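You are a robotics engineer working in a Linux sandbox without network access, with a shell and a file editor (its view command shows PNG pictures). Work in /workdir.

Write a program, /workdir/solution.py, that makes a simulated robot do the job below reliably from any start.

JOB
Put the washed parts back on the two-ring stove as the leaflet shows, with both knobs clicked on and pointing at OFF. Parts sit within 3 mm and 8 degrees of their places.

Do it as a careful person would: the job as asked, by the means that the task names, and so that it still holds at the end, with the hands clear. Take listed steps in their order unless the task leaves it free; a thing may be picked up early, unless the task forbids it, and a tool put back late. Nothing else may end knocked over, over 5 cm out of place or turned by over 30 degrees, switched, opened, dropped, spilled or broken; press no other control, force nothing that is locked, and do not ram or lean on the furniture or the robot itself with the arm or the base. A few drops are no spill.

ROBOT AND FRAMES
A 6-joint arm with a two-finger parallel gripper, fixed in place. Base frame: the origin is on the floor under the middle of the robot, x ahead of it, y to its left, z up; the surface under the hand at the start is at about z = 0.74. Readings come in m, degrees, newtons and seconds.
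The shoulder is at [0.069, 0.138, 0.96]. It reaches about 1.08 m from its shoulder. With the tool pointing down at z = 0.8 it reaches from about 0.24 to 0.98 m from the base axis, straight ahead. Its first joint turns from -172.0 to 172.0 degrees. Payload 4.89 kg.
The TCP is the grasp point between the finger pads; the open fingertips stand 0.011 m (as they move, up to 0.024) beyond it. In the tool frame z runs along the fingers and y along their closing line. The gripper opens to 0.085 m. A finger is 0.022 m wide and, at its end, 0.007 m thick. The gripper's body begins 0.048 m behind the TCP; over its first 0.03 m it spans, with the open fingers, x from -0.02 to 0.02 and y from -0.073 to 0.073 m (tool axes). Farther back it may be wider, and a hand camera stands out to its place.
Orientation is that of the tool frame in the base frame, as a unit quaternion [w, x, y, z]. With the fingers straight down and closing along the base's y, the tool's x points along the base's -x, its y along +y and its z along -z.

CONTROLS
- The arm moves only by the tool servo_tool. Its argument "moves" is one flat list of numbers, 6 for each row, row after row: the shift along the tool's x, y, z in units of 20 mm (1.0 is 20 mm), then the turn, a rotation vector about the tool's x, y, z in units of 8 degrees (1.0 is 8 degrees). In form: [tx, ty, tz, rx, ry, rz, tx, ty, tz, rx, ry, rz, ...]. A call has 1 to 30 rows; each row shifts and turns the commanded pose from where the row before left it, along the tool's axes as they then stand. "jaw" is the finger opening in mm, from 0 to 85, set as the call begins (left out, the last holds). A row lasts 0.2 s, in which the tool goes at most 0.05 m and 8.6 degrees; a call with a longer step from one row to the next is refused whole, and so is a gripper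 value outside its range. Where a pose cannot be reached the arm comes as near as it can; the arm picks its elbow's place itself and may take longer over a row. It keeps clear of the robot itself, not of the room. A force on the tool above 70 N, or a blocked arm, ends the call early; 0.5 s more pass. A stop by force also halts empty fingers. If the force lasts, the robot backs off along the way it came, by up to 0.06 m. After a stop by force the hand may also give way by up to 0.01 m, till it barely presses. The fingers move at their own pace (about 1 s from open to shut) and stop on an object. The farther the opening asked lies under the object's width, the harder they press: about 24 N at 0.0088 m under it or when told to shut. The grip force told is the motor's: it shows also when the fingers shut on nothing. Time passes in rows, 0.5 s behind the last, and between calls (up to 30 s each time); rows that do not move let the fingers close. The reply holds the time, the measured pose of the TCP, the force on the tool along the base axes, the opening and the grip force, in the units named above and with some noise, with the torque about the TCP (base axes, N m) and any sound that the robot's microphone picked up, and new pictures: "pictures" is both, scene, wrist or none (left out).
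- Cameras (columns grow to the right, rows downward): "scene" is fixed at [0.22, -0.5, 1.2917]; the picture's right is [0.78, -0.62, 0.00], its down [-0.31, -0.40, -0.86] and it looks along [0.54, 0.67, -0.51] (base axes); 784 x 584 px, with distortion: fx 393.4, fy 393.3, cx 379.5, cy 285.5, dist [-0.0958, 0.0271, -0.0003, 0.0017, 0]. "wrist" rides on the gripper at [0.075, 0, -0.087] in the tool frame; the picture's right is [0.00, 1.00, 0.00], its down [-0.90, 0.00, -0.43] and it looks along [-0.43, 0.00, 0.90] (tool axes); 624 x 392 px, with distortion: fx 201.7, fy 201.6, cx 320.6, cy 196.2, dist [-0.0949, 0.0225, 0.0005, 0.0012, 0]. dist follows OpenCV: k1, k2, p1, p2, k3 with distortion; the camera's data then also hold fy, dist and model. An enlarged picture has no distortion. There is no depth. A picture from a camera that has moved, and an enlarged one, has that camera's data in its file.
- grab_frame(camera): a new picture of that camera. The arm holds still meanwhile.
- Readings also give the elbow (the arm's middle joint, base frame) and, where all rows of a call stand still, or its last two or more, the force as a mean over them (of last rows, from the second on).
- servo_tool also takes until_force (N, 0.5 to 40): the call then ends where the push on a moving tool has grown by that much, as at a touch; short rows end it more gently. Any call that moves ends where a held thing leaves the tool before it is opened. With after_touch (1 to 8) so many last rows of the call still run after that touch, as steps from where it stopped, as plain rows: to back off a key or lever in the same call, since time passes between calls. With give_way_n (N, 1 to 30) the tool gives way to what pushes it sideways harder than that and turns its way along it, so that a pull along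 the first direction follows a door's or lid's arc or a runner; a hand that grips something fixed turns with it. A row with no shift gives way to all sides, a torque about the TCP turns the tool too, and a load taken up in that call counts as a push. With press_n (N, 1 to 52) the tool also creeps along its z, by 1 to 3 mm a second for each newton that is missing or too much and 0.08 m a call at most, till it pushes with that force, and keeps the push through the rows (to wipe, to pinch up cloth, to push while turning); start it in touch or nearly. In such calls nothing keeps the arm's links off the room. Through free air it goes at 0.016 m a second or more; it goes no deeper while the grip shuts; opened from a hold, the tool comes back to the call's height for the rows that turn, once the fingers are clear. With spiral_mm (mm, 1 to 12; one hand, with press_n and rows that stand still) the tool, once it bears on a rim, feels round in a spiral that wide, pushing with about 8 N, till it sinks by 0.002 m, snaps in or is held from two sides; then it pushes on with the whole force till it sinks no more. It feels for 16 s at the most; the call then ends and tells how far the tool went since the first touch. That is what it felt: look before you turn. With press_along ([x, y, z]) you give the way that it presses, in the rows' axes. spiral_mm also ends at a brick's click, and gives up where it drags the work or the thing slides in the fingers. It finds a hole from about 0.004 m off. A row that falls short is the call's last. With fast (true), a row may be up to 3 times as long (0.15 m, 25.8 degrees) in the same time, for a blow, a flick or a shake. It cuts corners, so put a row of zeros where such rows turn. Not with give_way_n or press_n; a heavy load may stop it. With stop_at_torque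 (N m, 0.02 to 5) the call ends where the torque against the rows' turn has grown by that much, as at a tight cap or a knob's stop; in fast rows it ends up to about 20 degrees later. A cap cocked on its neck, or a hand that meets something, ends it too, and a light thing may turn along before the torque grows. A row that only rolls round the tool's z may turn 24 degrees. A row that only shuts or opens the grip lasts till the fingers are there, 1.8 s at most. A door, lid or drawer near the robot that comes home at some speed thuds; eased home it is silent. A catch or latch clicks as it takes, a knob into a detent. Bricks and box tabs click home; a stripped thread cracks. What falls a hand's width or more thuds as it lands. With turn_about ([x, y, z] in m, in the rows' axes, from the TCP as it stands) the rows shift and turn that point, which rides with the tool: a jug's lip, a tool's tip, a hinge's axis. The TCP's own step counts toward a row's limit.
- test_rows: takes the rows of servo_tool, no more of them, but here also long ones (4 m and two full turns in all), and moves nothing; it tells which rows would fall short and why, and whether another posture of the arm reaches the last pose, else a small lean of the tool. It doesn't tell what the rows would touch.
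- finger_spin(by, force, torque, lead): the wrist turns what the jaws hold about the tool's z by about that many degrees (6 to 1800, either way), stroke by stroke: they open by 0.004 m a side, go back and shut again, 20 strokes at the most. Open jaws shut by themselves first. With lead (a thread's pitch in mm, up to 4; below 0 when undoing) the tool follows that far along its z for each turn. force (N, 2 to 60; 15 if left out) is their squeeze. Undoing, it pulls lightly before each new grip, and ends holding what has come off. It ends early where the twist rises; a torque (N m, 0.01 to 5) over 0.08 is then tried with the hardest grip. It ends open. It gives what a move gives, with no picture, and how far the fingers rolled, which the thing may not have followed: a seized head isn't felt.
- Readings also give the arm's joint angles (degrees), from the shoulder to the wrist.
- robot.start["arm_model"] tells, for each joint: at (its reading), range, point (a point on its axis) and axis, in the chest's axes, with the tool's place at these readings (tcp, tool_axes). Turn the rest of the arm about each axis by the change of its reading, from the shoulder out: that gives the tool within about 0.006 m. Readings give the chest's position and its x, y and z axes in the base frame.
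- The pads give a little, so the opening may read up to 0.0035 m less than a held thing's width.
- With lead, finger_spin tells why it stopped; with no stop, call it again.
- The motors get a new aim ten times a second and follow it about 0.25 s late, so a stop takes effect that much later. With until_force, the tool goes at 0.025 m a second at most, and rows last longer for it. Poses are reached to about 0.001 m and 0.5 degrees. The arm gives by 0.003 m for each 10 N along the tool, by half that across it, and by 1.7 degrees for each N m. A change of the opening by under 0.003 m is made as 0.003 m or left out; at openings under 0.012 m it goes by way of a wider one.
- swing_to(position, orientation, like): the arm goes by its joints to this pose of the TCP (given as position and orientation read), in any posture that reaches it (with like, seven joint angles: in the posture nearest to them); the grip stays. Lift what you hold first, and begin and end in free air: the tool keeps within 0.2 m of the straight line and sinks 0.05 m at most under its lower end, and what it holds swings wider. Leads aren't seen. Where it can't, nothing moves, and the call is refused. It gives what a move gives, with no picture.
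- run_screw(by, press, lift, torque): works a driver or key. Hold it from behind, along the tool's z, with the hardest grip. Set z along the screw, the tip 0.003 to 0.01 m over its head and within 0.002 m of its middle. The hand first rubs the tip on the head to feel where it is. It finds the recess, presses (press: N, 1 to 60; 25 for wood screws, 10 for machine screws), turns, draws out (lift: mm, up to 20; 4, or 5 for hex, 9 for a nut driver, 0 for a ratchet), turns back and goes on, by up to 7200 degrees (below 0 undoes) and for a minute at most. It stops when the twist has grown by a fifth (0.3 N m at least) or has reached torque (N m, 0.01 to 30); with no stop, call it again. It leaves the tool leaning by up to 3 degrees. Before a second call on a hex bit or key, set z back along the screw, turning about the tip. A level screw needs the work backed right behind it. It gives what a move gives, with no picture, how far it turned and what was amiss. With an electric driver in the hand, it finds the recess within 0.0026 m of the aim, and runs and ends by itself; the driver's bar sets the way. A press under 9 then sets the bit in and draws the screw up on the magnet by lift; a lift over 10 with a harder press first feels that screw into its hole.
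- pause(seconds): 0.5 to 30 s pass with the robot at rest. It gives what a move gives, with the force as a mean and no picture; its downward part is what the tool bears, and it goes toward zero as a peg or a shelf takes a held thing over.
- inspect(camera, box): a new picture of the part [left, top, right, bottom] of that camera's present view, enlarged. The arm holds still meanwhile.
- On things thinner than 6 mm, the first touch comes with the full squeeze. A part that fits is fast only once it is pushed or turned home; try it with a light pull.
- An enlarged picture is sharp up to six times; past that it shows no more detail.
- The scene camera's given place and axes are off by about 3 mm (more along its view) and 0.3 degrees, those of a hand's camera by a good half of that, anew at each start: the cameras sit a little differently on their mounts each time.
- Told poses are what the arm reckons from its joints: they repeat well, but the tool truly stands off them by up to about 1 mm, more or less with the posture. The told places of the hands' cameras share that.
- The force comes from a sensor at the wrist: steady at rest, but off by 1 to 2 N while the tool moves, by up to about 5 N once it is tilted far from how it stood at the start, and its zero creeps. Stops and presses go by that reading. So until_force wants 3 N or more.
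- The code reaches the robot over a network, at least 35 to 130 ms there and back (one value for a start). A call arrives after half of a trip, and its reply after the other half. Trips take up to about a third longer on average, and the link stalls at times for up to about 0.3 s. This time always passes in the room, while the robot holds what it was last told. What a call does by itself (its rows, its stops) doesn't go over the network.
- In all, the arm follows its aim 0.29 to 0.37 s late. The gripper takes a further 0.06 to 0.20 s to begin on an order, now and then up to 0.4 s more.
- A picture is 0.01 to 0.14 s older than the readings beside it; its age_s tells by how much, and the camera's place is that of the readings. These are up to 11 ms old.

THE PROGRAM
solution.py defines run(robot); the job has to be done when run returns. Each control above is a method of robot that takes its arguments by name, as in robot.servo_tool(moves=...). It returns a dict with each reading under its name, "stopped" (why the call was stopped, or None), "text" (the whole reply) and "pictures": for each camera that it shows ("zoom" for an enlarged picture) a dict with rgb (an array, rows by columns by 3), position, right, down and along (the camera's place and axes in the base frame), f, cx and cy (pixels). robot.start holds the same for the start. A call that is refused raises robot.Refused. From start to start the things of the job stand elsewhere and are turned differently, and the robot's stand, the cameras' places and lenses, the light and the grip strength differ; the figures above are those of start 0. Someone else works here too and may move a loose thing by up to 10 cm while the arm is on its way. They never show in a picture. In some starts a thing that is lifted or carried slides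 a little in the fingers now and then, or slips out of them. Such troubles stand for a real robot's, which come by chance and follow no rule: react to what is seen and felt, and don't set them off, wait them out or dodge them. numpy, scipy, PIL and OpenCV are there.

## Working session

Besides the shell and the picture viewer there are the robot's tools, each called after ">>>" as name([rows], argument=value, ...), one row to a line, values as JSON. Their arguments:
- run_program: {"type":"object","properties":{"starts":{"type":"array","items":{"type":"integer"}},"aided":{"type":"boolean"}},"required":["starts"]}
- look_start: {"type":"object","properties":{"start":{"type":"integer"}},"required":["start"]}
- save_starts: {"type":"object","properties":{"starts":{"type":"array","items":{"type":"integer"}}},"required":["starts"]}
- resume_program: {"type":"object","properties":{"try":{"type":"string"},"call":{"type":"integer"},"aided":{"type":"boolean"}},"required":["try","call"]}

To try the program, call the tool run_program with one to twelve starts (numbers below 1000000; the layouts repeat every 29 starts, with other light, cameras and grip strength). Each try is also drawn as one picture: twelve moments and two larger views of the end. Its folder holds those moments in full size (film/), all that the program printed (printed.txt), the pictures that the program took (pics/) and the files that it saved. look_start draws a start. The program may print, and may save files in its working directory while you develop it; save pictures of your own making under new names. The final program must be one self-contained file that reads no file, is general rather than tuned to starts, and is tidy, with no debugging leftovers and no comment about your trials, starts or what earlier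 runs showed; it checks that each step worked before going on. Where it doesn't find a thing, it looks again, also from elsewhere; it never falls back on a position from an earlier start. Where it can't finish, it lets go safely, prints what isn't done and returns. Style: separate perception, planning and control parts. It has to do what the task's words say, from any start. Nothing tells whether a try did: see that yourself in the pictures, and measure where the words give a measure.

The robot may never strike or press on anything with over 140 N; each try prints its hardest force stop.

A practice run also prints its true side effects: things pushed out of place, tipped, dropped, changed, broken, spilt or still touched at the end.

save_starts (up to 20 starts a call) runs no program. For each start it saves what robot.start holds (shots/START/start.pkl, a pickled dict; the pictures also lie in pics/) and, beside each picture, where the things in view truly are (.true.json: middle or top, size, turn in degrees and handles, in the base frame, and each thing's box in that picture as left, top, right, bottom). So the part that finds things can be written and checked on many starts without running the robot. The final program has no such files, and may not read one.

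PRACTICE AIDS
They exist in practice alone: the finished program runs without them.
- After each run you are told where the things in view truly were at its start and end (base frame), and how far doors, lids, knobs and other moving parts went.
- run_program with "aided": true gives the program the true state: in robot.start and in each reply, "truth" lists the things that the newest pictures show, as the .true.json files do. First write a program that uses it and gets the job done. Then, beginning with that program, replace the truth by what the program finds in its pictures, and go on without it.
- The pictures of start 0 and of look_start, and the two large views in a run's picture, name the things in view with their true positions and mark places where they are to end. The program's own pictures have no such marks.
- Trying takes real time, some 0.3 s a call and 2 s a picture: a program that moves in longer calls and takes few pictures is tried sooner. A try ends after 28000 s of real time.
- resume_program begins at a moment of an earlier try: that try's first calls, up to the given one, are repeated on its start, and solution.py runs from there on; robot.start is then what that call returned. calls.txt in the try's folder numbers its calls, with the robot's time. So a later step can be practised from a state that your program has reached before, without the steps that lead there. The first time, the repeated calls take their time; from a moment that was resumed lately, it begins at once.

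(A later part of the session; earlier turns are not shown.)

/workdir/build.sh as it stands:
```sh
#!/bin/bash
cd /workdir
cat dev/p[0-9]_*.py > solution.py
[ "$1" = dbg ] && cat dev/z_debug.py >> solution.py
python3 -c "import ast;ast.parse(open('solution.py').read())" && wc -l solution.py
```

```bash
cd /workdir && ./build.sh dbg && wc -l solution.py dev/p*.py && python3 -c "import ast;ast.parse(open('solution.py').read())" && cat dev/p7_job.py
```

```text
2035 solution.py
  2035 solution.py
    99 dev/p0_base.py
   292 dev/p1_shapes.py
   274 dev/p2_vision.py
   419 dev/p3_scene.py
    85 dev/p4_kin.py
   276 dev/p5_plan.py
   117 dev/p6_arm.py
   398 dev/p7_job.py
  3995 total


class GiveUp(Exception):
    """The job can't be finished."""


@dataclass
class Load:
    """The part in the hand."""
    kind: Kind
    hold: Hold
    held: Pose                  # its pose in the tool frame
    stove_sought: bool = False


class Job:
    """Finds the stove and its parts, and seats them one by one."""
    TRIES_PER_SEAT = 16
    WELL_SEATED = (2.8, 6.0)    # mm, degrees
    STOVE_LOOKOUTS = ((0.72, 0.15), (0.7, -0.2), (0.6, 0.4), (0.45, 0.1), (0.9, 0.0))
    SURVEY_TILES = ((0.03, 0.37), (-0.15, 0.37), (-0.16, 0.0), (-0.15, -0.37), (0.03, -0.37))

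    def __init__(self, robot):
        self.arm, self.kinematics = Arm(robot), Kinematics(robot.start)
        self.eye, self.home = Eye(robot, self.arm), self.arm.pose
        self.scene = self.planner = self.load = None
        self.clicked_on = set()

    def do(self):
        self.begin()
        self.survey()
        tries, trouble, check_due = collections.Counter(), None, False
        while True:
            seat = next((seat for seat in SEATS if not self.scene.filled(seat)), None)
            tries[seat] += 1
            if tries[seat] > self.TRIES_PER_SEAT:
                raise GiveUp("too many tries")
            try:
                if trouble is not None:
                    self.look_around(trouble)
                    trouble = None
                if self.load:
                    self.put_aside()
                if not seat or (check_due and not self.scene.missing() and not self.scene.strays()):
                    self.check_stove()
                    check_due = False
                    if not self.undone():
                        return
                else:
                    self.fill(seat)
                    check_due |= not self.scene.filled(seat)
            except Setback as setback:
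                print(f"{seat.name if seat else 'last look'}: {setback}")
                trouble, check_due = self.take_stock(), True

    def withdraw(self):
        """Puts down what the hand has, and takes the hand clear."""
        for _ in range(3):
            try:
                if self.load:
                    self.put_aside()
                return self.travel(self.home)
            except (Setback, GiveUp):
                self.take_stock()

    def undone(self):
        return [seat.name for seat in SEATS if not (self.scene and self.scene.filled(seat))]

    # Looking

    def begin(self):
        """Sets up the scene around the stove. If that is moved meanwhile, the board stays where it stood at first."""
        first = None
        for _ in range(3):
            stove = self.measure_stove(STOVE)
            first = first or stove
            self.scene = Scene(first.raised(stove.p[2] - first.p[2]))
            self.scene.move_stove(stove)
            if self.scene.stove_in(self.look_at(stove.p, 0.3, 0.27)):
                break
        self.planner = Planner(self.scene, self.kinematics)

    def follow_stove(self):
        self.scene.move_stove(self.measure_stove(self.scene.built(), self.scene.stove))

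    def measure_stove(self, shape, before=None):
        """The pose of the stove, whose present shape is given. Finds the error of the camera's mount with it."""
        for x, y in ([before.p[:2]] if before else []) + list(self.STOVE_LOOKOUTS):
            self.go_to_lookout(np.array([x, y, TABLE_HEIGHT + 0.06]), 0.45)
            stove = find_stove(shape, self.past_load(self.eye.whole_view()))
            if stove:
                break
        else:
            raise GiveUp("the stove wasn't found")
        views = [self.look_at(stove.p, 0.33, 0.27, heading(stove.R[:, 0]) + yaw, slant)
                 for yaw, slant in ((-70, 35), (70, 35), (0, 42))]
        top = before.p[2] if before else self.feel_top(stove)
        stove, self.eye.correction = align_with_camera(shape, stove.raised(top - stove.p[2]), views)
        return stove

    def feel_top(self, stove):
        """The height of the stove's top, from a light touch between the spindles; pictures tell it poorly."""
        tips = fingers_shape(self.arm.opening).skin
        touch = Pose(rot_z(heading(stove.R[:, 0])) @ TOOL_DOWN, stove.apply([-0.065, 0, tips[:, 2].max()]))
        self.travel(touch.raised(0.1))
        self.arm.follow([straight(self.arm.aim, touch.raised(0.03))])
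        felt = not self.arm.feel_towards(touch.raised(-0.015), 3.5, 0.003)
        top = self.arm.pose.apply(tips)[:, 2].min()
        self.arm.follow([straight(self.arm.aim, touch.raised(0.12))])
        return top if felt and abs(top - stove.p[2]) < 0.016 else stove.p[2]

    def survey(self):
        self.scene.discover([self.look_at(self.scene.stove.apply([x, y, -0.045]), 0.42, 0.3)
                             for x, y in self.SURVEY_TILES])
        for kind in self.scene.missing():
            self.search(kind)

    def go_to_lookout(self, point, distance, yaw=0.0, slant=20.0):
        pose = lookout(self.kinematics, self.eye.mount, point, distance, yaw, slant)
        self.travel(self.planner.lifted_clear(pose, self.arm.opening) if self.planner else pose)

    def look_at(self, point, distance, field, yaw=0.0, slant=20.0):
        self.go_to_lookout(point, distance, yaw, slant)
        return self.past_load(self.eye.view_of(point, field))

    def close_look(self, tool, point, field):
        """A near view of a point: from behind a pose of the tool there, or from above if that is too low down."""
        pose = backed_off(tool)
        if angle_between((pose @ self.eye.mount).p - point, UP) > 50:
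            return self.look_at(point, 0.24, field)
        self.travel(self.planner.lifted_clear(pose, self.arm.opening))
        return self.eye.view_of(point, field)

    def past_load(self, view):
        return view.behind([(self.load.kind.shape, self.arm.pose @ self.load.held)]) if self.load else view

    def take_in(self, view):
        """Brings the scene up to date with a view."""
        self.scene.review(view)
        for thorough in (False, True):
            if self.scene.missing() and not self.load:
                self.scene.discover([view], thorough)

    def look_around(self, point, yaw=0.0):
        self.take_in(self.look_at(np.r_[point[:2], self.scene.board.p[2] + 0.02], 0.36, 0.3, yaw, 12))

    def search(self, kind):
        """Looks where a part was last seen and then over the whole table, from changing sides."""
        last = self.scene.last_seen.get(kind, self.scene.stove.p)
        table = [self.scene.stove.apply([x, y, 0]) for x in (-0.16, 0.0, 0.14) for y in (-0.45, -0.22, 0, 0.22, 0.45)]
        table.sort(key=lambda point: np.linalg.norm(point - last))
        for point, yaw in zip([last] + table[:4] + [last] + table[4:] + table[:4], itertools.cycle((0, 50, -50))):
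            for suspect in self.scene.suspects.pop(kind, []):
                if kind in self.scene.missing():
                    self.look_into(suspect)
            if kind not in self.scene.missing():
                return
            self.look_around(point, yaw)

    def look_into(self, part):
        """Keeps a doubtful part in the scene if a near view from another side bears it out."""
        sides = (-45, 45)
        if part.views:
            before = part.middle - part.views[0].camera.p
            sides = sorted(sides, key=lambda yaw: -abs(wrap(yaw - heading(before))))
        self.scene.parts.append(part)
        self.take_in(self.look_at(part.middle, 0.27, 0.14 + 1.5 * part.kind.shape.radius, sides[0], 20))
        if part.doubtful and part in self.scene.parts:
            self.scene.forget(part)

    def check_stove(self):
        """Looks whether the stacked parts that lie open to view still sit right. One that doesn't is loose again."""
        for side, y in (("left", RING_Y), ("right", -RING_Y)):
            stack = [part for part in self.scene.seated() if part.seat.side == side and part.kind is not KNOB]
            in_view = [part for part in stack if part.kind is SUPPORT
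                       or all(upper.kind is SUPPORT for upper in self.scene.over(part.seat))]
            if in_view:
                view = self.look_at(self.scene.stove.apply([-0.01, y * MM, 0.03]), 0.27, 0.24, slant=25)
                if not self.scene.stove_in(view):
                    self.follow_stove()
                    raise Setback("the stove isn't where it was")
                for part in in_view:
                    self.scene.forget(part)
                    self.judge(part.seat, part.pose, view)

    def judge(self, seat, expected, view):
        """Counts the seat as filled if the view shows its part sitting right."""
        seen = self.scene.seen_on_seat(seat, expected, view)
        self.scene.last_seen[seat.kind] = expected.p
        if seen and np.all(np.less(seen[1], self.WELL_SEATED)):
            self.scene.parts.append(Part(seat.kind, expected, [], seat))
        elif seen:
            self.scene.parts.append(seen[0])
        return self.scene.filled(seat)

    # Moving parts

    def fill(self, seat):
        """One step towards a filled seat: clears away a part that is in the way, or else fetches the seat's own."""
        part, target = self.part_for(seat), self.scene.stove @ seat.pose
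        if misfit(part.kind, part.pose, target)[0] < 6 and (part.kind is not KNOB or seat in self.clicked_on):
            view = self.look_at(part.middle, 0.24, 0.1 + part.kind.shape.radius, 60, 30)
            self.scene.forget(part)
            if self.judge(seat, target, view):
                return
            part = self.part_for(seat)
        on_stove = sorted(self.scene.over(seat) + self.scene.strays(), key=lambda other: -other.top)
        if on_stove and on_stove != [part]:
            return self.clear_away(on_stove[0])
        self.take(part, seat)
        if not self.put_on(seat):
            self.put_aside()

    def clear_away(self, part, may_move_others=True):
        part.seat = None
        self.take(part, None, may_move_others)
        self.put_aside()

    def part_for(self, seat):
        """The nearest loose part of the seat's kind."""
        if seat.kind in self.scene.missing():
            self.search(seat.kind)
        if not self.scene.loose(seat.kind):
            raise GiveUp(f"the {seat.name} wasn't found")
        target = self.scene.stove @ seat.pose
        return min(self.scene.loose(seat.kind), key=lambda part: np.linalg.norm(part.middle - target.p))

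    def take(self, part, seat, may_move_others=True):
        """Picks up a part, once a close look has shown that it lies where it was thought to."""
        pick = self.planner.pick(part, seat, self.arm.pose)
        for _ in range(3):
            if not pick:
                self.make_room(part, seat, may_move_others)
            before, views = part.pose, part.views
            if abs(self.arm.opening - pick.hold.opening) > 2:
                self.arm.set_opening(pick.hold.opening)
            self.take_in(self.close_look(pick.tool, part.middle, 0.11 + 1.5 * part.kind.shape.radius))
            if part in self.scene.parts and part.views is views:
                self.take_in(self.look_at(part.middle, 0.24, 0.11 + 1.5 * part.kind.shape.radius, 0, 10))
            if part not in self.scene.parts:
                raise Setback("the part is no longer where it was")
            pick = self.planner.pick(part, seat, self.arm.pose)
            if pick and len(part.views) > 1 and misfit(part.kind, part.pose, before)[0] < 6:
                return self.grasp(part, pick)
        raise Setback("the part's place is unsure")

    def make_room(self, part, seat, may_move_others):
        """Where the hand can't get at a part, it moves what hinders it away, or else takes a fresh look."""
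        other = may_move_others and len(part.views) > 1 and self.planner.hindrance(part, seat, self.arm.pose)
        if other:
            self.clear_away(other, may_move_others=False)
        else:
            self.scene.forget(part)
            self.look_into(replace(part, doubtful=True))
        raise Setback("the hand had no way to the part")

    def grasp(self, part, pick):
        if abs(self.arm.opening - pick.hold.opening) > 2:
            self.arm.set_opening(pick.hold.opening)
        above = pick.approach()
        self.travel(above)
        if not self.arm.feel_towards(pick.tool, 5, 0.005) and np.linalg.norm(self.arm.pose.p - pick.tool.p) > 2.5 * MM:
            self.arm.follow([straight(self.arm.aim, above)])
            raise Setback("the fingers met something on the way down")
        self.arm.set_opening(0)
        held = pick.hold.tool.inverse().shifted(self.arm.pose.local(pick.tool.p) * [1, 0, 1])
        if not self.arm.holds(pick.hold.grip) or not self.arm.feel_towards(pick.tool.raised(0.015), 20, 0.005):
            part.doubtful = True
            self.arm.set_opening(pick.hold.opening)
            self.arm.follow([straight(self.arm.aim, above)])
            raise Setback("the part didn't come up in the fingers")
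        self.scene.forget(part)
        self.load = Load(part.kind, pick.hold, held)

    def put_on(self, seat):
        """Seats the part in the hand. False if it doesn't go there the way it is held."""
        load, shape, lowerings = self.load, self.load.kind.shape, 0
        for _ in range(6):
            placing = self.planner.placing(load.hold, load.held, seat, self.arm.pose)
            if not placing or lowerings == 2:
                break
            target, load.hold = placing
            self.travel((target @ load.held.inverse()).raised(load.kind.fit_depth + 0.018))
            goal = self.aim_at(target)
            lowerings += goal is not None
            if goal and self.lower_into(goal, seat):
                self.let_go()
                view = self.close_look(goal, target.apply(shape.middle), 0.08 + 1.6 * shape.radius)
                if not self.judge(seat, target, view):
                    raise Setback("the part doesn't sit right")
                print(f"{seat.name}: seated")
                return True
        return False

    def see_load(self):
        """Measures how the part lies in the hand; gives the view."""
        load, shape = self.load, self.load.kind.shape
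        view = self.eye.view_of((self.arm.pose @ load.held).p - 0.01 * UP, 0.08 + 1.8 * shape.radius)
        if not self.arm.holds(load.hold.grip):
            raise Setback("the part has left the fingers")
        load.held = fit_held(load.kind, load.held, self.arm.pose, view) or load.held
        return view

    def aim_at(self, target):
        """The tool's pose that puts the held part on the target, as seen from here; None if that is far off."""
        view, tool = self.see_load(), self.arm.pose
        stove = self.scene.stove_in(self.past_load(view))
        if not stove and not self.load.stove_sought:
            self.load.stove_sought = True
            self.follow_stove()
            return None
        goal = (stove or self.scene.stove) @ self.scene.stove.inverse() @ target @ self.load.held.inverse()
        return goal if tool.turn_to(goal) < 5 and np.linalg.norm((goal.p - tool.p)[:2]) < 0.008 else None

    def lower_into(self, goal, seat):
        """Lowers the part till it is home, and tells whether it is."""
        kind, hover = seat.kind, self.arm.pose
        self.arm.follow([straight(hover, goal.raised(kind.fit_depth + 0.005))])
        if self.arm.feel_towards(goal.raised(-0.006), 4, 0.002):
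            self.arm.follow([straight(self.arm.aim, hover)])
            return False
        if not self.arm.holds(self.load.hold.grip):
            raise Setback("the part has left the fingers")
        lowest, play = self.arm.pose, (3.0 if kind is KNOB else 1.8) * MM
        self.arm.clicked = False
        for spiral in (None, 3):
            if lowest.p[2] - goal.p[2] > play:
                lowest = self.arm.press_down(9, spiral)
        if lowest.p[2] - goal.p[2] <= play and (kind is not KNOB or self.click_on(seat)):
            off_centre = (goal.p - self.arm.aim.p) * [1, 1, 0]
            if kind is not KNOB and np.linalg.norm(off_centre) > 1.3 * MM:
                self.arm.feel_towards(self.arm.aim.shifted(0.7 * off_centre), 3.5, 0.0004)
            return True
        self.arm.follow([straight(self.arm.aim, self.arm.aim.raised(hover.p[2] - self.arm.aim.p[2]))])
        return False

    def click_on(self, seat):
        """Pushes the knob home. Where no click is heard, a light pull shows whether it is fast."""
        for force in (22, 32):
            if not self.arm.clicked:
                self.arm.press_down(force)
        if self.arm.clicked or not self.arm.feel_towards(self.arm.aim.raised(0.004), 3.5, 0.0007):
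            self.clicked_on.add(seat)
        return seat in self.clicked_on

    def put_aside(self):
        """Puts the part in the hand on a free spot, as upright as can be."""
        load = self.load
        for look in (True, False):
            pose = self.planner.setting_down(load.kind, load.hold, load.held)
            if not pose:
                raise GiveUp(f"there is no room to put the {load.kind.name} down")
            goal = pose @ load.held.inverse()
            self.travel(goal.raised(0.02))
            if look:
                self.see_load()
        self.arm.feel_towards(goal.raised(-0.012), 3.5, 0.002)
        if self.arm.pose.p[2] - goal.p[2] > 0.008:
            self.arm.follow([straight(self.arm.aim, goal.raised(0.03))])
            raise Setback("something lies where the part was to be put down")
        self.let_go()
        self.look_into(Part(load.kind, pose, [], doubtful=True))

    def let_go(self):
        load, tool = self.load, self.arm.aim
        self.arm.set_opening(load.hold.opening)
        self.load = None
        left = Part(load.kind, tool @ load.held, [])
        self.scene.parts.append(left)
        try:
            self.travel(self.planner.lifted_clear(backed_off(tool), load.hold.opening))
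        finally:
            self.scene.forget(left)

    def take_stock(self):
        """After a setback: notes a part that has left the fingers, and gives the place to look at."""
        where = self.arm.pose.p
        self.arm.rest()
        if self.load and not self.arm.holds(self.load.hold.grip):
            self.scene.last_seen[self.load.kind], self.load = where, None
        return where

    def travel(self, goal):
        if self.planner:
            load = self.load and (self.load.kind.shape, self.load.held)
            self.arm.follow(self.planner.route(self.arm.aim, goal, self.arm.opening, load))
        else:
            self.arm.follow([self.kinematics.path(self.arm.aim, goal)])


def run(robot):
    job = Job(robot)
    try:
        job.do()
    except (GiveUp, Setback, robot.Refused) as reason:
        print(f"Stopping: {reason}.")
    job.withdraw()
    print(f"Not done: {', '.join(job.undone())}." if job.undone() else "All parts are back on the stove.")
```

```bash
cd /workdir && cat dev/p0_base.py dev/p1_shapes.py
```

```text
import collections
import copy
import functools
import itertools
from dataclasses import dataclass, replace

import cv2
import numpy as np
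from scipy import ndimage
from scipy.spatial.transform import Rotation

MM = 0.001
UP = np.array([0.0, 0.0, 1.0])
TOOL_DOWN = np.diag([-1.0, 1.0, -1.0])


def unit(v):
    v = np.asarray(v, float)
    return v / np.maximum(np.linalg.norm(v, axis=-1, keepdims=True), 1e-12)


def rot(vector):
    """Rotation matrix of a rotation vector in radians."""
    return cv2.Rodrigues(np.asarray(vector, float).reshape(3))[0]


def rot_x(degrees):
    return rot([np.radians(degrees), 0, 0])


def rot_y(degrees):
    return rot([0, np.radians(degrees), 0])


def rot_z(degrees):
    return rot([0, 0, np.radians(degrees)])


def rotation_vector(R):
    return Rotation.from_matrix(R).as_rotvec()


def rot_between(a, b):
    """The smallest rotation that takes direction a to direction b."""
    axis = np.cross(a, b)
    return rot(unit(axis) * np.arctan2(np.linalg.norm(axis), np.dot(a, b)))


def angle_between(a, b):
    return float(np.degrees(np.arccos(np.clip(np.dot(unit(a), unit(b)), -1, 1))))


def heading(v):
    return float(np.degrees(np.arctan2(v[1], v[0])))


def wrap(degrees, period=360.0):
    return (degrees + period / 2) % period - period / 2


@dataclass
class Pose:
    """A frame: its axes (columns of R) and its origin p."""
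    R: np.ndarray
    p: np.ndarray

    def __matmul__(self, other):
        return Pose(self.R @ other.R, self.R @ other.p + self.p)

    def inverse(self):
        return Pose(self.R.T, -self.R.T @ self.p)

    def apply(self, points):
        return np.asarray(points, float) @ self.R.T + self.p

    def local(self, points):
        return (np.asarray(points, float) - self.p) @ self.R

    def shifted(self, shift):
        return Pose(self.R, self.p + shift)

    def raised(self, height):
        return self.shifted(UP * height)

    def turn_to(self, other):
        return float(np.degrees(np.linalg.norm(rotation_vector(self.R.T @ other.R))))

    @property
    def axis(self):
        return self.R[:, 2]

    @property
    def tilt(self):
        return angle_between(self.axis, UP)


def at(x, y, z, yaw=0.0):
    return Pose(rot_z(yaw), np.array([x, y, z], float))


class Turned:
    """A solid of revolution about an upright axis, from its (radius, height) outline in mm."""
    CELL = 0.25

    def __init__(self, outline, centre=(0.0, 0.0)):
        self.outline = np.array(outline, float)
        self.centre = np.array([*centre, 0.0]) * MM
        self.floor = self.outline[:, 1].min() - 1
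        cells = np.round((self.outline - [0, self.floor]) / self.CELL).astype(np.int32)
        solid = np.zeros((cells[:, 1].max() + 4, cells[:, 0].max() + 4), np.uint8)
        cv2.fillPoly(solid, [cells], 1)
        self.core = cv2.erode(solid, np.ones((3, 3), np.uint8)).astype(bool)
        span = 2 * self.outline[:, 0].max() + np.ptp(self.outline[:, 1])
        self.steps = np.geomspace(0.7, 0.8 * span, 22) * MM

    def hides(self, points, rays):
        q = ((points - self.centre)[:, None] + rays[:, None] * self.steps[:, None]) / (MM * self.CELL)
        col = np.minimum(np.hypot(q[..., 0], q[..., 1]) + 0.5, self.core.shape[1] - 1).astype(int)
        row = np.clip(q[..., 2] - self.floor / self.CELL + 0.5, 0, self.core.shape[0] - 1).astype(int)
        return self.core[row, col].any(axis=1)

    def surface(self, spacing):
        """Points all over the solid's skin."""
        rings = []
        for a, b in zip(self.outline, np.roll(self.outline, -1, axis=0)):
            for r, z in np.linspace(a, b, int(np.linalg.norm(b - a) / spacing) + 1, endpoint=False):
                rings.append(circle(r, z, count=int(2 * np.pi * r / spacing) + 1)[0])
        return np.vstack(rings) + self.centre


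class Block:
    """A box given by its spans in mm, turned about z."""

    def __init__(self, xs, ys, zs, yaw=0.0):
        self.low, self.high = np.array([xs, ys, zs], float).T * MM
        self.R = rot_z(yaw)

    def hides(self, points, rays):
        start, way = points @ self.R, rays @ self.R
        way = np.where(np.abs(way) < 1e-9, 1e-9, way)
        a, b = (self.low + 0.15 * MM - start) / way, (self.high - 0.15 * MM - start) / way
        enter, leave = np.minimum(a, b).max(axis=1), np.maximum(a, b).min(axis=1)
        return leave > np.maximum(enter, 0)

    def surface(self, spacing):
        axes = [np.linspace(a, b, int((b - a) / MM / spacing) + 2) for a, b in zip(self.low, self.high)]
        grid = np.stack(np.meshgrid(*axes), axis=-1).reshape(-1, 3)
        return grid[((grid == self.low) | (grid == self.high)).any(axis=1)] @ self.R.T


def circle(radius, z, centre=(0.0, 0.0), count=None):
    """An edge as (points, tangents, length per point); sizes are in mm."""
    count = count or int(np.clip(2 * np.pi * radius / 2.5, 20, 90))
    a = np.arange(count) * 2 * np.pi / count
    points = np.column_stack([centre[0] + radius * np.cos(a), centre[1] + radius * np.sin(a), np.full(count, z)])
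    tangents = np.column_stack([-np.sin(a), np.cos(a), np.zeros(count)])
    return points * MM, tangents, np.full(count, 2 * np.pi * radius / count * MM)


def segment(a, b, yaw=0.0, spacing=2.5):
    a, b = np.array(a, float) @ rot_z(yaw).T, np.array(b, float) @ rot_z(yaw).T
    length = np.linalg.norm(b - a)
    count = max(2, int(length / spacing))
    points = a + np.outer((np.arange(count) + 0.5) / count, b - a)
    return points * MM, np.tile(unit(b - a), (count, 1)), np.full(count, length / count * MM)


def rectangle(xs, ys, z, yaw=0.0, spacing=2.5):
    corners = [(xs[0], ys[0], z), (xs[1], ys[0], z), (xs[1], ys[1], z), (xs[0], ys[1], z)]
    return [segment(a, b, yaw, spacing) for a, b in zip(corners, corners[1:] + corners[:1])]


class Shape:
    """The solids of a thing and the edges that it shows in a picture."""

    def __init__(self, solids, edges=(), spacing=3.0):
        self.solids = solids
        if edges:
            self.points, self.tangents, self.lengths = (np.concatenate(column) for column in zip(*edges))
        self.skin = np.vstack([solid.surface(spacing) for solid in solids])
        self.radius = np.hypot(*self.skin[:, :2].T).max()
        self.middle = UP * (self.skin[:, 2].max() + self.skin[:, 2].min()) / 2
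        self.flat = 2 * self.middle[2] < self.radius
        self.bound = np.linalg.norm(self.skin - self.middle, axis=1).max() + MM

    def hides(self, points, eye):
        """Which of these points the shape hides from the eye, all in its own frame."""
        rays, off = unit(eye - points), self.middle - points
        nearest = off - rays * np.maximum((off * rays).sum(axis=1), 0)[:, None]
        hidden = np.linalg.norm(nearest, axis=1) < self.bound
        if hidden.any():
            hidden[hidden] = np.any([solid.hides(points[hidden], rays[hidden]) for solid in self.solids], axis=0)
        return hidden


class Assembly:
    """Posed shapes that are looked for as one."""

    def __init__(self, members):
        self.members, self.middle = members, np.zeros(3)
        self.points = np.vstack([pose.apply(shape.points) for shape, pose in members])
        self.tangents = np.vstack([shape.tangents @ pose.R.T for shape, pose in members])
        self.lengths = np.concatenate([shape.lengths for shape, _ in members])

    def hides(self, points, eye):
        return np.any([shape.hides(pose.local(points), pose.local(eye)) for shape, pose in self.members], axis=0)


def turned_shape(outline, corners):
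    return Shape([Turned(outline)], [circle(r, z) for r, z in corners])


def burner_shape(radius):
    collar, bore = radius - 7.9, radius - 12
    outline = [(0, 0), (11, 0), (12, 1), (12, 11), (17, 11), (radius, 16), (radius, 26), (collar, 26),
               (collar, 32), (bore, 32), (bore, 26), (0, 26)]
    return turned_shape(outline, outline[1:2] + outline[3:11] + [(9, 26.3)])


def flame_ring_shape(radius):
    bore = radius - 7.25
    outline = [(bore + 1.1, 0), (radius, 0), (radius, 13), (bore + 1.1, 13), (bore, 11.6), (bore, 1.4)]
    return turned_shape(outline, outline)


def cover_shape(radius):
    spigot = radius - 8.9
    outline = [(0, 0), (spigot - 1, 0), (spigot, 1), (spigot, 6), (radius, 6), (radius, 11.5), (radius - 1.4, 13), (0, 13)]
    return turned_shape(outline, outline[1:2] + outline[3:7])


def trivet_shape():
    outline = [(14, 0), (18.2, 0), (19.3, 1), (19.3, 6), (30, 6), (30, 14), (14, 14)]
    return turned_shape(outline, outline[:2] + outline[3:])


def drip_pan_shape():
    outline = [(18.6, 0), (46, 0), (58, 12), (43, 3), (21, 3), (21, 11), (17.6, 11), (17.6, 1)]
    return turned_shape(outline, outline[:7])


def knob_shape():
    """The white mark, and so the pointer, lies along +x."""
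    solids = [Turned([(0, 0), (17, 0), (17, 7), (0, 7)]), Block((-16, 16), (-6, 6), (7, 21)),
              Block((-15, 15), (-5, 5), (21, 23))]
    edges = [circle(17, 7), circle(17, 0), circle(3.8, 0)] + rectangle((3.2, 15), (-1.6, 1.6), 23, spacing=1.5)
    edges += rectangle((-15.5, 15.5), (-5.5, 5.5), 22.4) + rectangle((-16, 16), (-6, 6), 7)
    edges += [segment((x, y, 7), (x, y, 21)) for x in (-16, 16) for y in (-6, 6)]
    edges += [segment((x, -6, 13.4), (x, 6, 13.4)) for x in (-16, 16)]
    return Shape(solids, edges)


def pan_support_shape():
    """The four arms lie along x and y."""
    outline = [(66, 0), (74, 0), (74, 5.8), (66, 5.8)]
    solids, edges = [Turned(outline)], [circle(r, z) for r, z in outline]
    for yaw in (0, 90, 180, 270):
        solids += [Block((20.2, 73.5), (-2.9, 2.9), (50.8, 58.8), yaw), Block((67, 73.5), (-2.9, 2.9), (5, 51), yaw)]
        for y in (-2.9, 2.9):
            corners = [(67, y, 6), (67, y, 50.8), (20.2, y, 50.8), (20.2, y, 58.8), (73.5, y, 58.8), (73.5, y, 6)]
            edges += [segment(a, b, yaw, 5) for a, b in zip(corners, corners[1:])]
        edges += [segment((x, -2.9, 58.8), (x, 2.9, 58.8), yaw) for x in (20.2, 73.5)]
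    return Shape(solids, edges)


# The stove's frame has its origin in the middle of the top, x towards the back and y to the left.
WELL_X, SPINDLE_X, RING_Y = 28.0, -80.0, 88.0
BOARD_UNDER_STOVE = at(-0.045, 0, -0.055)
BOARD_THICKNESS = 0.012
HOLDER_TOPS = np.array([(-30, 400, 8), (-30, -400, 8)])     # in the board's frame
TABLE_HEIGHT = 0.74
PART_SPAN = (-0.25, 0.24)       # along x, from the edge of the table to the leaflet with its drawings of the parts
# Where the hand keeps out, as x span, y span and height in m.
LEAFLET_ZONE = ((0.2, 0.5), (-0.3, 0.3), 0.22)
COUNTER_ZONE = ((-0.45, 0.5), (0.61, 0.75), 0.3)


def stove_shape():
    solids = [Block((-110, 110), (-180, 180), (-47, -3.5)), Block((-106, 106), (-176, 176), (-4, 0))]
    edges = rectangle((-110, 110), (-180, 180), -3.5, spacing=8)
    rim = [(59.7, 0), (59.7, 6), (63.2, 6), (65.1, 3), (65.1, 0)]
    socket = [(12.7, 0), (12.7, 10.8), (13.9, 12), (17, 12), (17, 0)]
    spindle = [(0, 0), (9, 0), (9, 2.2), (3, 2.2), (3, 13), (2, 14.2), (0, 14.2)]
    for y in (RING_Y, -RING_Y):
        solids += [Turned(rim, (WELL_X, y)), Turned(socket, (WELL_X, y)), Turned(spindle, (SPINDLE_X, y))]
        edges += [circle(r, z, (WELL_X, y)) for r, z in rim[:2] + rim[4:] + socket[:1] + socket[2:]]
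        edges += [circle(r, z, (SPINDLE_X, y)) for r, z in (spindle[2], spindle[5])]
    return Shape(solids, edges)


def board_shape():
    """The board that the stove stands on, with its two burner holders; the origin is on its top."""
    solids, edges = [Block((-170, 170), (-440, 440), (-12, 0))], rectangle((-170, 170), (-440, 440), -1, spacing=8)
    for x, y, top in HOLDER_TOPS:
        holder = [(13, 0), (13, top), (17, top), (17, 0)]
        solids.append(Turned(holder, (x, y)))
        edges += [circle(r, z, (x, y)) for r, z in holder]
    return Shape(solids, edges)


def finger_reach(opening):
    """How far the fingertips stand beyond the TCP at this opening; both in mm."""
    return np.sqrt(57.15 ** 2 - (opening / 2 - 5.5) ** 2) - 32.5


@functools.lru_cache(maxsize=None)
def fingers_shape(opening):
    """Pads, links and palm in the tool frame, at an opening in whole mm."""
    tip, half = finger_reach(opening), opening / 2
    solids = [Block((-20, 20), (-30, 30), (-78, -48))]
    for side in (1, -1):
        for width, inner, outer, top, end in ((11, half, half + 7.5, tip - 38, tip),
                                              (11, half + 7, half + 15, tip - 40, tip - 6),
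                                              (14, half, half + 24, tip - 45, tip - 32),
                                              (20, min(half + 4, 28), half + 36, -50, tip - 40),
                                              (20, 28, 60 + opening / 6, -78, -46)):
            solids.append(Block((-width, width), sorted((side * inner, side * outer)), (top, end)))
    return Shape(solids, spacing=4.0)


STOVE, BOARD = stove_shape(), board_shape()
HAND_BODY = Shape([Turned([(0, -200), (42, -200), (42, -90), (0, -90)]), Block((35, 94), (-20, 20), (-130, -78)),
                   Block((-58, -35), (-12, 12), (-130, -76))], spacing=8.0)


@dataclass(frozen=True)
class Grip:
    """Where the pads can take a part: its width there and the heights between which they touch it, in mm."""
    width: float
    low: float
    high: float
    off_centre: float = 0.0     # along the part's x
    round: bool = True          # if not, the fingers have to close along the part's y
    roofed: bool = False        # the part may stand out over it, so the fingers have to come in lengthwise


@dataclass(eq=False)
class Kind:
    name: str
    shape: Shape
    grips: tuple
    fit_depth: float            # how far it sinks into or over its seat, in m
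    finish: str
    usual_tilts: tuple = (0,)   # how it tends to lie on a table, or across the edge of the board
    fallen: tuple = ()          # other ways in which it comes to rest, as (tilt, turn about its axis)
    period: float = 0.0         # it looks the same after this turn about its axis; 0 if it is round
    count: int = 1
    spigot: bool = False        # a disc that differs from itself turned over only by a spigot


KNOB = Kind("knob", knob_shape(), (Grip(12, 9, 21, round=False), Grip(34, 0, 7)), 0.012, "black",
            fallen=((93, 0), (93, 180), (126, 90), (126, 270), (180, 0)), period=360, count=2)
PAN = Kind("drip pan", drip_pan_shape(), (Grip(42, 3, 11),), 0.012, "mirror", count=2)
LARGE_BURNER = Kind("large burner", burner_shape(28), (Grip(56, 16, 26),), 0.011, "steel", (0, 20, 43, 180))
SMALL_BURNER = Kind("small burner", burner_shape(22), (Grip(44, 16, 26),), 0.011, "steel", (0, 25, 56, 180))
LARGE_RING = Kind("large flame ring", flame_ring_shape(28), (Grip(56, 0, 13),), 0.006, "brass", (0, 16, 32))
SMALL_RING = Kind("small flame ring", flame_ring_shape(22), (Grip(44, 0, 13),), 0.006, "brass", (0, 18, 36))
LARGE_COVER = Kind("large cover", cover_shape(29), (Grip(58, 6, 11.5),), 0.006, "black", (0, 18), spigot=True)
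SMALL_COVER = Kind("small cover", cover_shape(23), (Grip(46, 6, 11.5),), 0.006, "black", (0, 22), spigot=True)
SUPPORT = Kind("pan support", pan_support_shape(), (Grip(6, 51, 59, 33, False), Grip(6, 16, 40, 70, False, True)),
               0.006, "black", period=90, count=2)
TRIVET = Kind("trivet", trivet_shape(), (Grip(60, 6, 14),), 0.006, "steel", (0, 18), spigot=True)
KINDS = (KNOB, PAN, LARGE_BURNER, SMALL_BURNER, LARGE_RING, SMALL_RING, LARGE_COVER, SMALL_COVER, SUPPORT, TRIVET)


@dataclass(eq=False)
class Seat:
    kind: Kind
    side: str
    pose: Pose                  # in the stove's frame

    @property
    def name(self):
        return f"{self.side} {self.kind.name}"

    def bears(self, other):
        """Whether the other seat lies over this one."""
        return np.allclose(self.pose.p[:2], other.pose.p[:2]) and SEATS.index(other) > SEATS.index(self)


def leaflet_steps():
    """The seats in the leaflet's order. The knobs point back, at OFF; the supports' arms run diagonally."""
    steps = (((KNOB, KNOB), SPINDLE_X, 2.3, 0), ((PAN, PAN), WELL_X, 0, 0),
             ((LARGE_BURNER, SMALL_BURNER), WELL_X, 1, 0), ((LARGE_RING, SMALL_RING), WELL_X, 27, 0),
             ((LARGE_COVER, SMALL_COVER), WELL_X, 34, 0), ((SUPPORT, SUPPORT), WELL_X, 0, 45),
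             ((None, TRIVET), WELL_X, 53, 0))
    return [Seat(kind, side, at(x * MM, y * MM, z * MM, yaw)) for kinds, x, z, yaw in steps
            for kind, side, y in zip(kinds, ("left", "right"), (RING_Y, -RING_Y)) if kind]


SEATS = leaflet_steps()
```

```bash
cd /workdir && cat dev/p2_vision.py
```

```text
class View:
    """One picture with its camera, and the sharp edges found in it."""

    def __init__(self, picture, correction=None):
        self.rgb = np.asarray(picture["rgb"])
        self.size = np.array(self.rgb.shape[1::-1])
        self.told = camera_of(picture)
        self.camera = self.told if correction is None else self.told @ correction
        self.focal = np.array([picture["f"], picture.get("fy", picture["f"])], float)
        self.centre = np.array([picture["cx"], picture["cy"]], float)
        self.distortion = np.array(picture["dist"] if picture.get("dist") is not None else np.zeros(5), float)
        self.in_the_way, self.blanked = [], None

    def edges(self):
        """Per pixel: the strength w (0 to 1) of a thin edge, and w times cos and sin of its doubled direction."""
        image = np.sqrt(self.rgb.astype(np.float32) + 50)

        def tensor(sigma):
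            smooth = cv2.GaussianBlur(image, (0, 0), sigma)
            gx, gy = cv2.Sobel(smooth, cv2.CV_32F, 1, 0) / 8, cv2.Sobel(smooth, cv2.CV_32F, 0, 1) / 8
            return (gx * gx).sum(axis=2), (gx * gy).sum(axis=2), (gy * gy).sum(axis=2)

        xx, xy, yy = tensor(0.9)
        wide = tensor(2.5)
        slope = np.sqrt(xx + yy)
        sharp = np.maximum(slope - 0.9 * np.sqrt(wide[0] + wide[2]), 0)
        angle = 0.5 * np.arctan2(2 * xy, xx - yy)
        v, u = np.indices(slope.shape, np.float32)
        du, dv = np.cos(angle), np.sin(angle)
        ridge = slope >= np.maximum(cv2.remap(slope, u + du, v + dv, cv2.INTER_LINEAR),
                                    cv2.remap(slope, u - du, v - dv, cv2.INTER_LINEAR))
        grain = cv2.medianBlur(np.clip(sharp * 2000, 0, 255).astype(np.uint8), 21) / np.float32(2000)
        limit = np.clip(6 * grain, 0.045, 0.15)
        w = ridge * sharp ** 3 / (sharp ** 3 + limit ** 3)
        return np.dstack([w, w * np.cos(2 * angle), w * np.sin(2 * angle)]).astype(np.float32)

    def project(self, points):
        q = self.camera.local(points)
        uv = q[..., :2] / np.maximum(q[..., 2:], 1e-3)
        if self.distortion.any():
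            k1, k2, p1, p2 = self.distortion[:4]
            u, v = uv[..., 0], uv[..., 1]
            r2 = u * u + v * v
            uv = uv * (1 + k1 * r2 + k2 * r2 * r2)[..., None] + np.stack(
                [2 * p1 * u * v + p2 * (r2 + 2 * u * u), p1 * (r2 + 2 * v * v) + 2 * p2 * u * v], axis=-1)
        return uv * self.focal + self.centre

    def on_level(self, pixels, z):
        """Where the rays of these pixels meet the level z."""
        uv = ((np.asarray(pixels, float) - self.centre) / self.focal).reshape(-1, 1, 2)
        uv = cv2.undistortPoints(uv, np.eye(3), self.distortion)[:, 0]
        rays = np.column_stack([uv, np.ones(len(uv))]) @ self.camera.R.T
        return self.camera.p + rays * ((z - self.camera.p[2]) / np.minimum(rays[:, 2:], -0.1))

    def frames(self, points, margin=2):
        uv = self.project(np.atleast_2d(points))
        return ((uv >= margin) & (uv < self.size - margin)).all(axis=1)

    def shows(self, points):
        """Which points lie in the picture with nothing known in front of them."""
        seen = self.frames(points)
        for shape, pose in self.in_the_way:
            seen[seen] = ~shape.hides(pose.local(points[seen]), pose.local(self.camera.p))
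        return seen

    def coverage(self, shape, pose):
        """The share of a thing that the view shows. Nothing counts that is seen from far off or from low down."""
        sight = self.camera.p - pose.p
        if angle_between(sight, UP) > 58 or np.linalg.norm(sight) > 0.65:
            return 0.0
        return float(self.shows(pose.apply(shape.points[::3])).mean())

    def pixel_size(self, point):
        return float(max(self.camera.local(point)[2], 0.03) / self.focal[0])

    def sample(self, layer, points):
        uv = np.clip(np.round(self.project(points)).astype(int), 0, self.size - 1)
        return layer[uv[:, 1], uv[:, 0]].astype(float)

    def across(self, points, tangents):
        """Each edge point's pixel, the edge's normal there, the way in space that this stands for, and px per m."""
        uv = self.project(points)
        run = unit(self.project(points + tangents * MM) - uv)
        normal = np.column_stack([-run[:, 1], run[:, 0]])
        way = unit(np.cross(points - self.camera.p, tangents))
        scale = ((self.project(points + way * MM) - uv) * normal).sum(axis=1) / MM
        return uv, normal, way * np.sign(scale)[:, None], np.maximum(np.abs(scale), 1e-6)

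    def profiles(self, uv, normal, offsets):
        """The strength of parallel edges at these offsets across each edge point."""
        spots = (uv[:, None] + normal[:, None] * offsets[:, None]).astype(np.float32)
        w, c, s = np.moveaxis(cv2.remap(self.edges, spots[..., 0], spots[..., 1], cv2.INTER_LINEAR), -1, 0)
        doubled = 2 * np.arctan2(normal[:, 1], normal[:, 0])[:, None]
        agreement = np.maximum(c * np.cos(doubled) + s * np.sin(doubled), 0) / (w + 1e-6)
        return w * agreement ** 6

    def behind(self, things):
        """This view, with these (shape, pose) things known to stand in it."""
        view = copy.copy(self)
        view.edges, view.in_the_way = self.edges, self.in_the_way + list(things)
        return view

    def unexplained(self, things):
        """This view without the edges that these (shape, pose) things account for."""
        rest = np.ones(self.rgb.shape[:2], np.uint8)
        for shape, pose in things:
            seen = SeenEdges(shape, pose, self)
            half = seen.tangents * shape.lengths[seen.index, None] / 2
            strokes = np.stack([self.project(seen.points - half), self.project(seen.points + half)], axis=1)
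            thickness = int(max(3, 2.5 * MM / self.pixel_size(pose.p)))
            cv2.polylines(rest, list(np.round(strokes).astype(np.int32)), False, 0, thickness)
        view = copy.copy(self)
        view.edges, view.blanked = self.edges * rest[..., None], rest == 0
        return view


def camera_of(picture):
    axes = np.column_stack([picture["right"], picture["down"], picture["along"]])
    return Pose(Rotation.from_matrix(axes).as_matrix(), np.array(picture["position"], float))


class SeenEdges:
    """The edge points of a posed shape that a view should show."""

    def __init__(self, shape, pose, view):
        self.shape, self.view = shape, view
        index = np.flatnonzero(view.frames(pose.apply(shape.points)))
        index = index[~shape.hides(shape.points[index], pose.local(view.camera.p))]
        self.index = index[view.shows(pose.apply(shape.points[index]))]
        self.move_to(pose)
        self.lengths = self._lengths_in_picture()

    def move_to(self, pose):
        self.points = pose.apply(self.shape.points[self.index])
        self.tangents = self.shape.tangents[self.index] @ pose.R.T

    def _lengths_in_picture(self):
        """The length that each point stands for; edges that fall together in the picture share theirs."""
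        if not len(self.index):
            return np.zeros(0)
        uv, normal, _, scale = self.view.across(self.points, self.tangents)
        lengths = self.shape.lengths[self.index] * np.linalg.norm(
            np.cross(unit(self.points - self.view.camera.p), self.tangents), axis=1)
        apart = np.abs((uv * normal).sum(axis=1)[:, None] - normal @ uv.T)
        run = normal[:, ::-1] * [1, -1]
        along = np.abs((uv * run).sum(axis=1)[:, None] - run @ uv.T)
        span = self.shape.lengths[self.index] * scale
        overlap = np.clip(1 - along / span, 0, 1) * (apart < np.maximum(0.8 * MM * scale, 2.0))
        return lengths / (overlap * (np.abs(normal @ normal.T) > 0.9)).sum(axis=1).clip(1)

    def pull(self, tolerance):
        """Which way and how far the picture's edges pull each point, and with what weight."""
        uv, normal, way, scale = self.view.across(self.points, self.tangents)
        sigma = np.maximum(tolerance * scale, 1.0)[:, None]
        reach = int(np.ceil(2.5 * np.median(sigma)))
        offsets = np.arange(-reach, reach + 1.0)
        weights = self.view.profiles(uv, normal, offsets) * np.exp(-0.5 * (offsets / sigma) ** 2)
        total = weights.sum(axis=1)
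        trust = total / (total + 0.3) * self.lengths / (6 * MM) * (scale / sigma[:, 0]) ** 2
        return way, (weights @ offsets) / (total + 1e-9) / scale, trust

    def expected(self):
        """How much edge the picture should show, in m. Little is asked where its edges have been blanked out."""
        blanked = 0.0 if self.view.blanked is None else self.view.sample(self.view.blanked, self.points)
        return float((self.lengths * (1 - 0.8 * blanked)).sum())

    def found(self):
        """How much of the edges' length the picture confirms, in m."""
        if not len(self.index):
            return 0.0
        uv, normal, _, scale = self.view.across(self.points, self.tangents)
        reach = max(1.2, 0.55 * MM * np.median(scale))
        support = self.view.profiles(uv, normal, np.linspace(-reach, reach, 2 * int(reach) + 5)).max(axis=1)
        return float(self.lengths @ np.minimum(support / 0.6, 1))


def leeway(shift, turn, axes=np.eye(3)):
    """The stiffness of a belief that a pose is right within these shifts (mm) and turns (degrees) along the axes."""
    spread = np.r_[np.broadcast_to(shift, 3) * MM, np.radians(np.broadcast_to(turn, 3))]
    both = np.kron(np.eye(2), axes)
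    return both @ np.diag(spread ** -2) @ both.T


def align(shape, pose, views, tolerances, stiffness, anchor=None):
    """Moves a pose till the shape's edges lie on those of the views; the stiffness holds it to the anchor."""
    anchor = anchor or pose
    for tolerance in tolerances:
        seen = [edges for edges in (SeenEdges(shape, pose, view) for view in views) if len(edges.index)]
        for _ in range(3):
            middle = pose.apply(shape.middle)
            gone = np.r_[middle - anchor.apply(shape.middle), rotation_vector(pose.R @ anchor.R.T)]
            H, g = stiffness.copy(), -stiffness @ gone
            for edges in seen:
                edges.move_to(pose)
                way, offset, trust = edges.pull(tolerance * MM)
                J = np.column_stack([way, np.cross(edges.points - middle, way)])
                H += J.T @ (J * trust[:, None])
                g += J.T @ (trust * offset)
            step = 1.3 * np.linalg.solve(H, g)
            R = rot(step[3:]) @ pose.R
            pose = Pose(R, middle + step[:3] - R @ shape.middle)
    return pose


def align_with_camera(shape, stove, views):
    """Fits the stove's pose, at its known height, and the error of the camera's mount to views from all sides."""
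    stove = start = at(*stove.p, heading(stove.R[:, 0]))
    correction = at(0, 0, 0)
    stiffness = np.zeros((12, 12))
    stiffness[:6, :6], stiffness[6:, 6:] = leeway((20, 20, 0.02), (0.03, 0.03, 10)), leeway((2, 2, 3), 0.25)
    for tolerance in (4, 3, 2, 1.5, 1, 0.7, 0.5):
        seen = [SeenEdges(shape, stove, view) for view in views]
        for _ in range(4):
            gone = np.r_[stove.p - start.p, rotation_vector(stove.R @ start.R.T),
                         correction.p, rotation_vector(correction.R)]
            H, g = stiffness.copy(), -stiffness @ gone
            for edges in filter(lambda edges: len(edges.index), seen):
                edges.move_to(stove)
                way, offset, trust = edges.pull(tolerance * MM)
                camera = edges.view.camera
                J = np.column_stack([way, np.cross(edges.points - stove.p, way), -way @ camera.R,
                                     -np.cross(edges.points - camera.p, way) @ camera.R])
                H += J.T @ (J * trust[:, None])
                g += J.T @ (trust * offset)
            step = np.linalg.solve(H, g)
            stove = Pose(rot(step[3:6]) @ stove.R, stove.p + step[:3])
            correction = correction @ Pose(rot(step[9:]), step[6:9])
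            for view in views:
                view.camera = view.told @ correction
    return stove, correction


def round_places(view, z, radii, blur, most):
    """Places on the level z around which the view's edges curve at these radii (mm), the best first."""
    cell, sectors = 2 * MM, 12
    rows, columns = np.nonzero(view.edges[..., 0] > 0.3)
    if len(rows) < 20:
        return []
    w, c, s = view.edges[rows, columns].T
    angle, pixels = 0.5 * np.arctan2(s, c), np.column_stack([columns, rows])
    points = view.on_level(pixels, z)[:, :2]
    run = view.on_level(pixels + np.column_stack([-np.sin(angle), np.cos(angle)]), z)[:, :2] - points
    normal, w = unit(run)[:, ::-1] * [1, -1], w * np.minimum(np.linalg.norm(run, axis=1), 4 * MM)
    corner = np.maximum(points.min(axis=0), view.camera.p[:2] - 0.7)
    extent = ((np.minimum(points.max(axis=0), view.camera.p[:2] + 0.7) - corner) / cell).astype(int).clip(1) + 1
    votes = np.zeros((sectors, *extent), np.float32)
    for side, radius in itertools.product((1, -1), radii):
        i = np.round((points + side * radius * MM * normal - corner) / cell).astype(int)
        sector = (np.arctan2(*(side * normal).T) / (2 * np.pi) * sectors % sectors).astype(int) % sectors
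        inside = ((i >= 0) & (i < extent)).all(axis=1)
        np.add.at(votes, (sector[inside], *i[inside].T), w[inside] / radius)
    score = sum(np.sqrt(np.maximum(cv2.GaussianBlur(layer, (0, 0), blur * MM / cell), 0)) for layer in votes)
    peaks = np.argwhere((score == ndimage.maximum_filter(score, 11)) & (score > 0.45 * score.max()))
    peaks = sorted(peaks, key=lambda i: -score[tuple(i)])[:most]
    return [np.r_[corner + i * cell, z] for i in peaks]


def find_stove(shape, view):
    """The pose of the stove, whose present shape is given, from the rims of its two wells; or None."""
    top = TABLE_HEIGHT + BOARD_THICKNESS - BOARD_UNDER_STOVE.p[2]
    best, best_share = None, 0.4
    for left, right in itertools.permutations(round_places(view, top + 3 * MM, (59, 61, 63, 65), 3, 10), 2):
        yaw = heading(left - right) - 90
        if abs(np.linalg.norm(left - right) - 2 * RING_Y * MM) < 0.02 and abs(wrap(yaw - heading(left + right))) < 90:
            guess = at(*(left + right)[:2] / 2, top, yaw) @ at(-WELL_X * MM, 0, 0)
            pose = align(shape, guess, [view], (6, 4, 2.5, 1.5), leeway(15, (0.5, 0.5, 6)))
            seen = SeenEdges(shape, pose, view)
            share = seen.found() / max(seen.lengths.sum(), 1.0)
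            if share > best_share:
                best, best_share = pose, share
    return best
```

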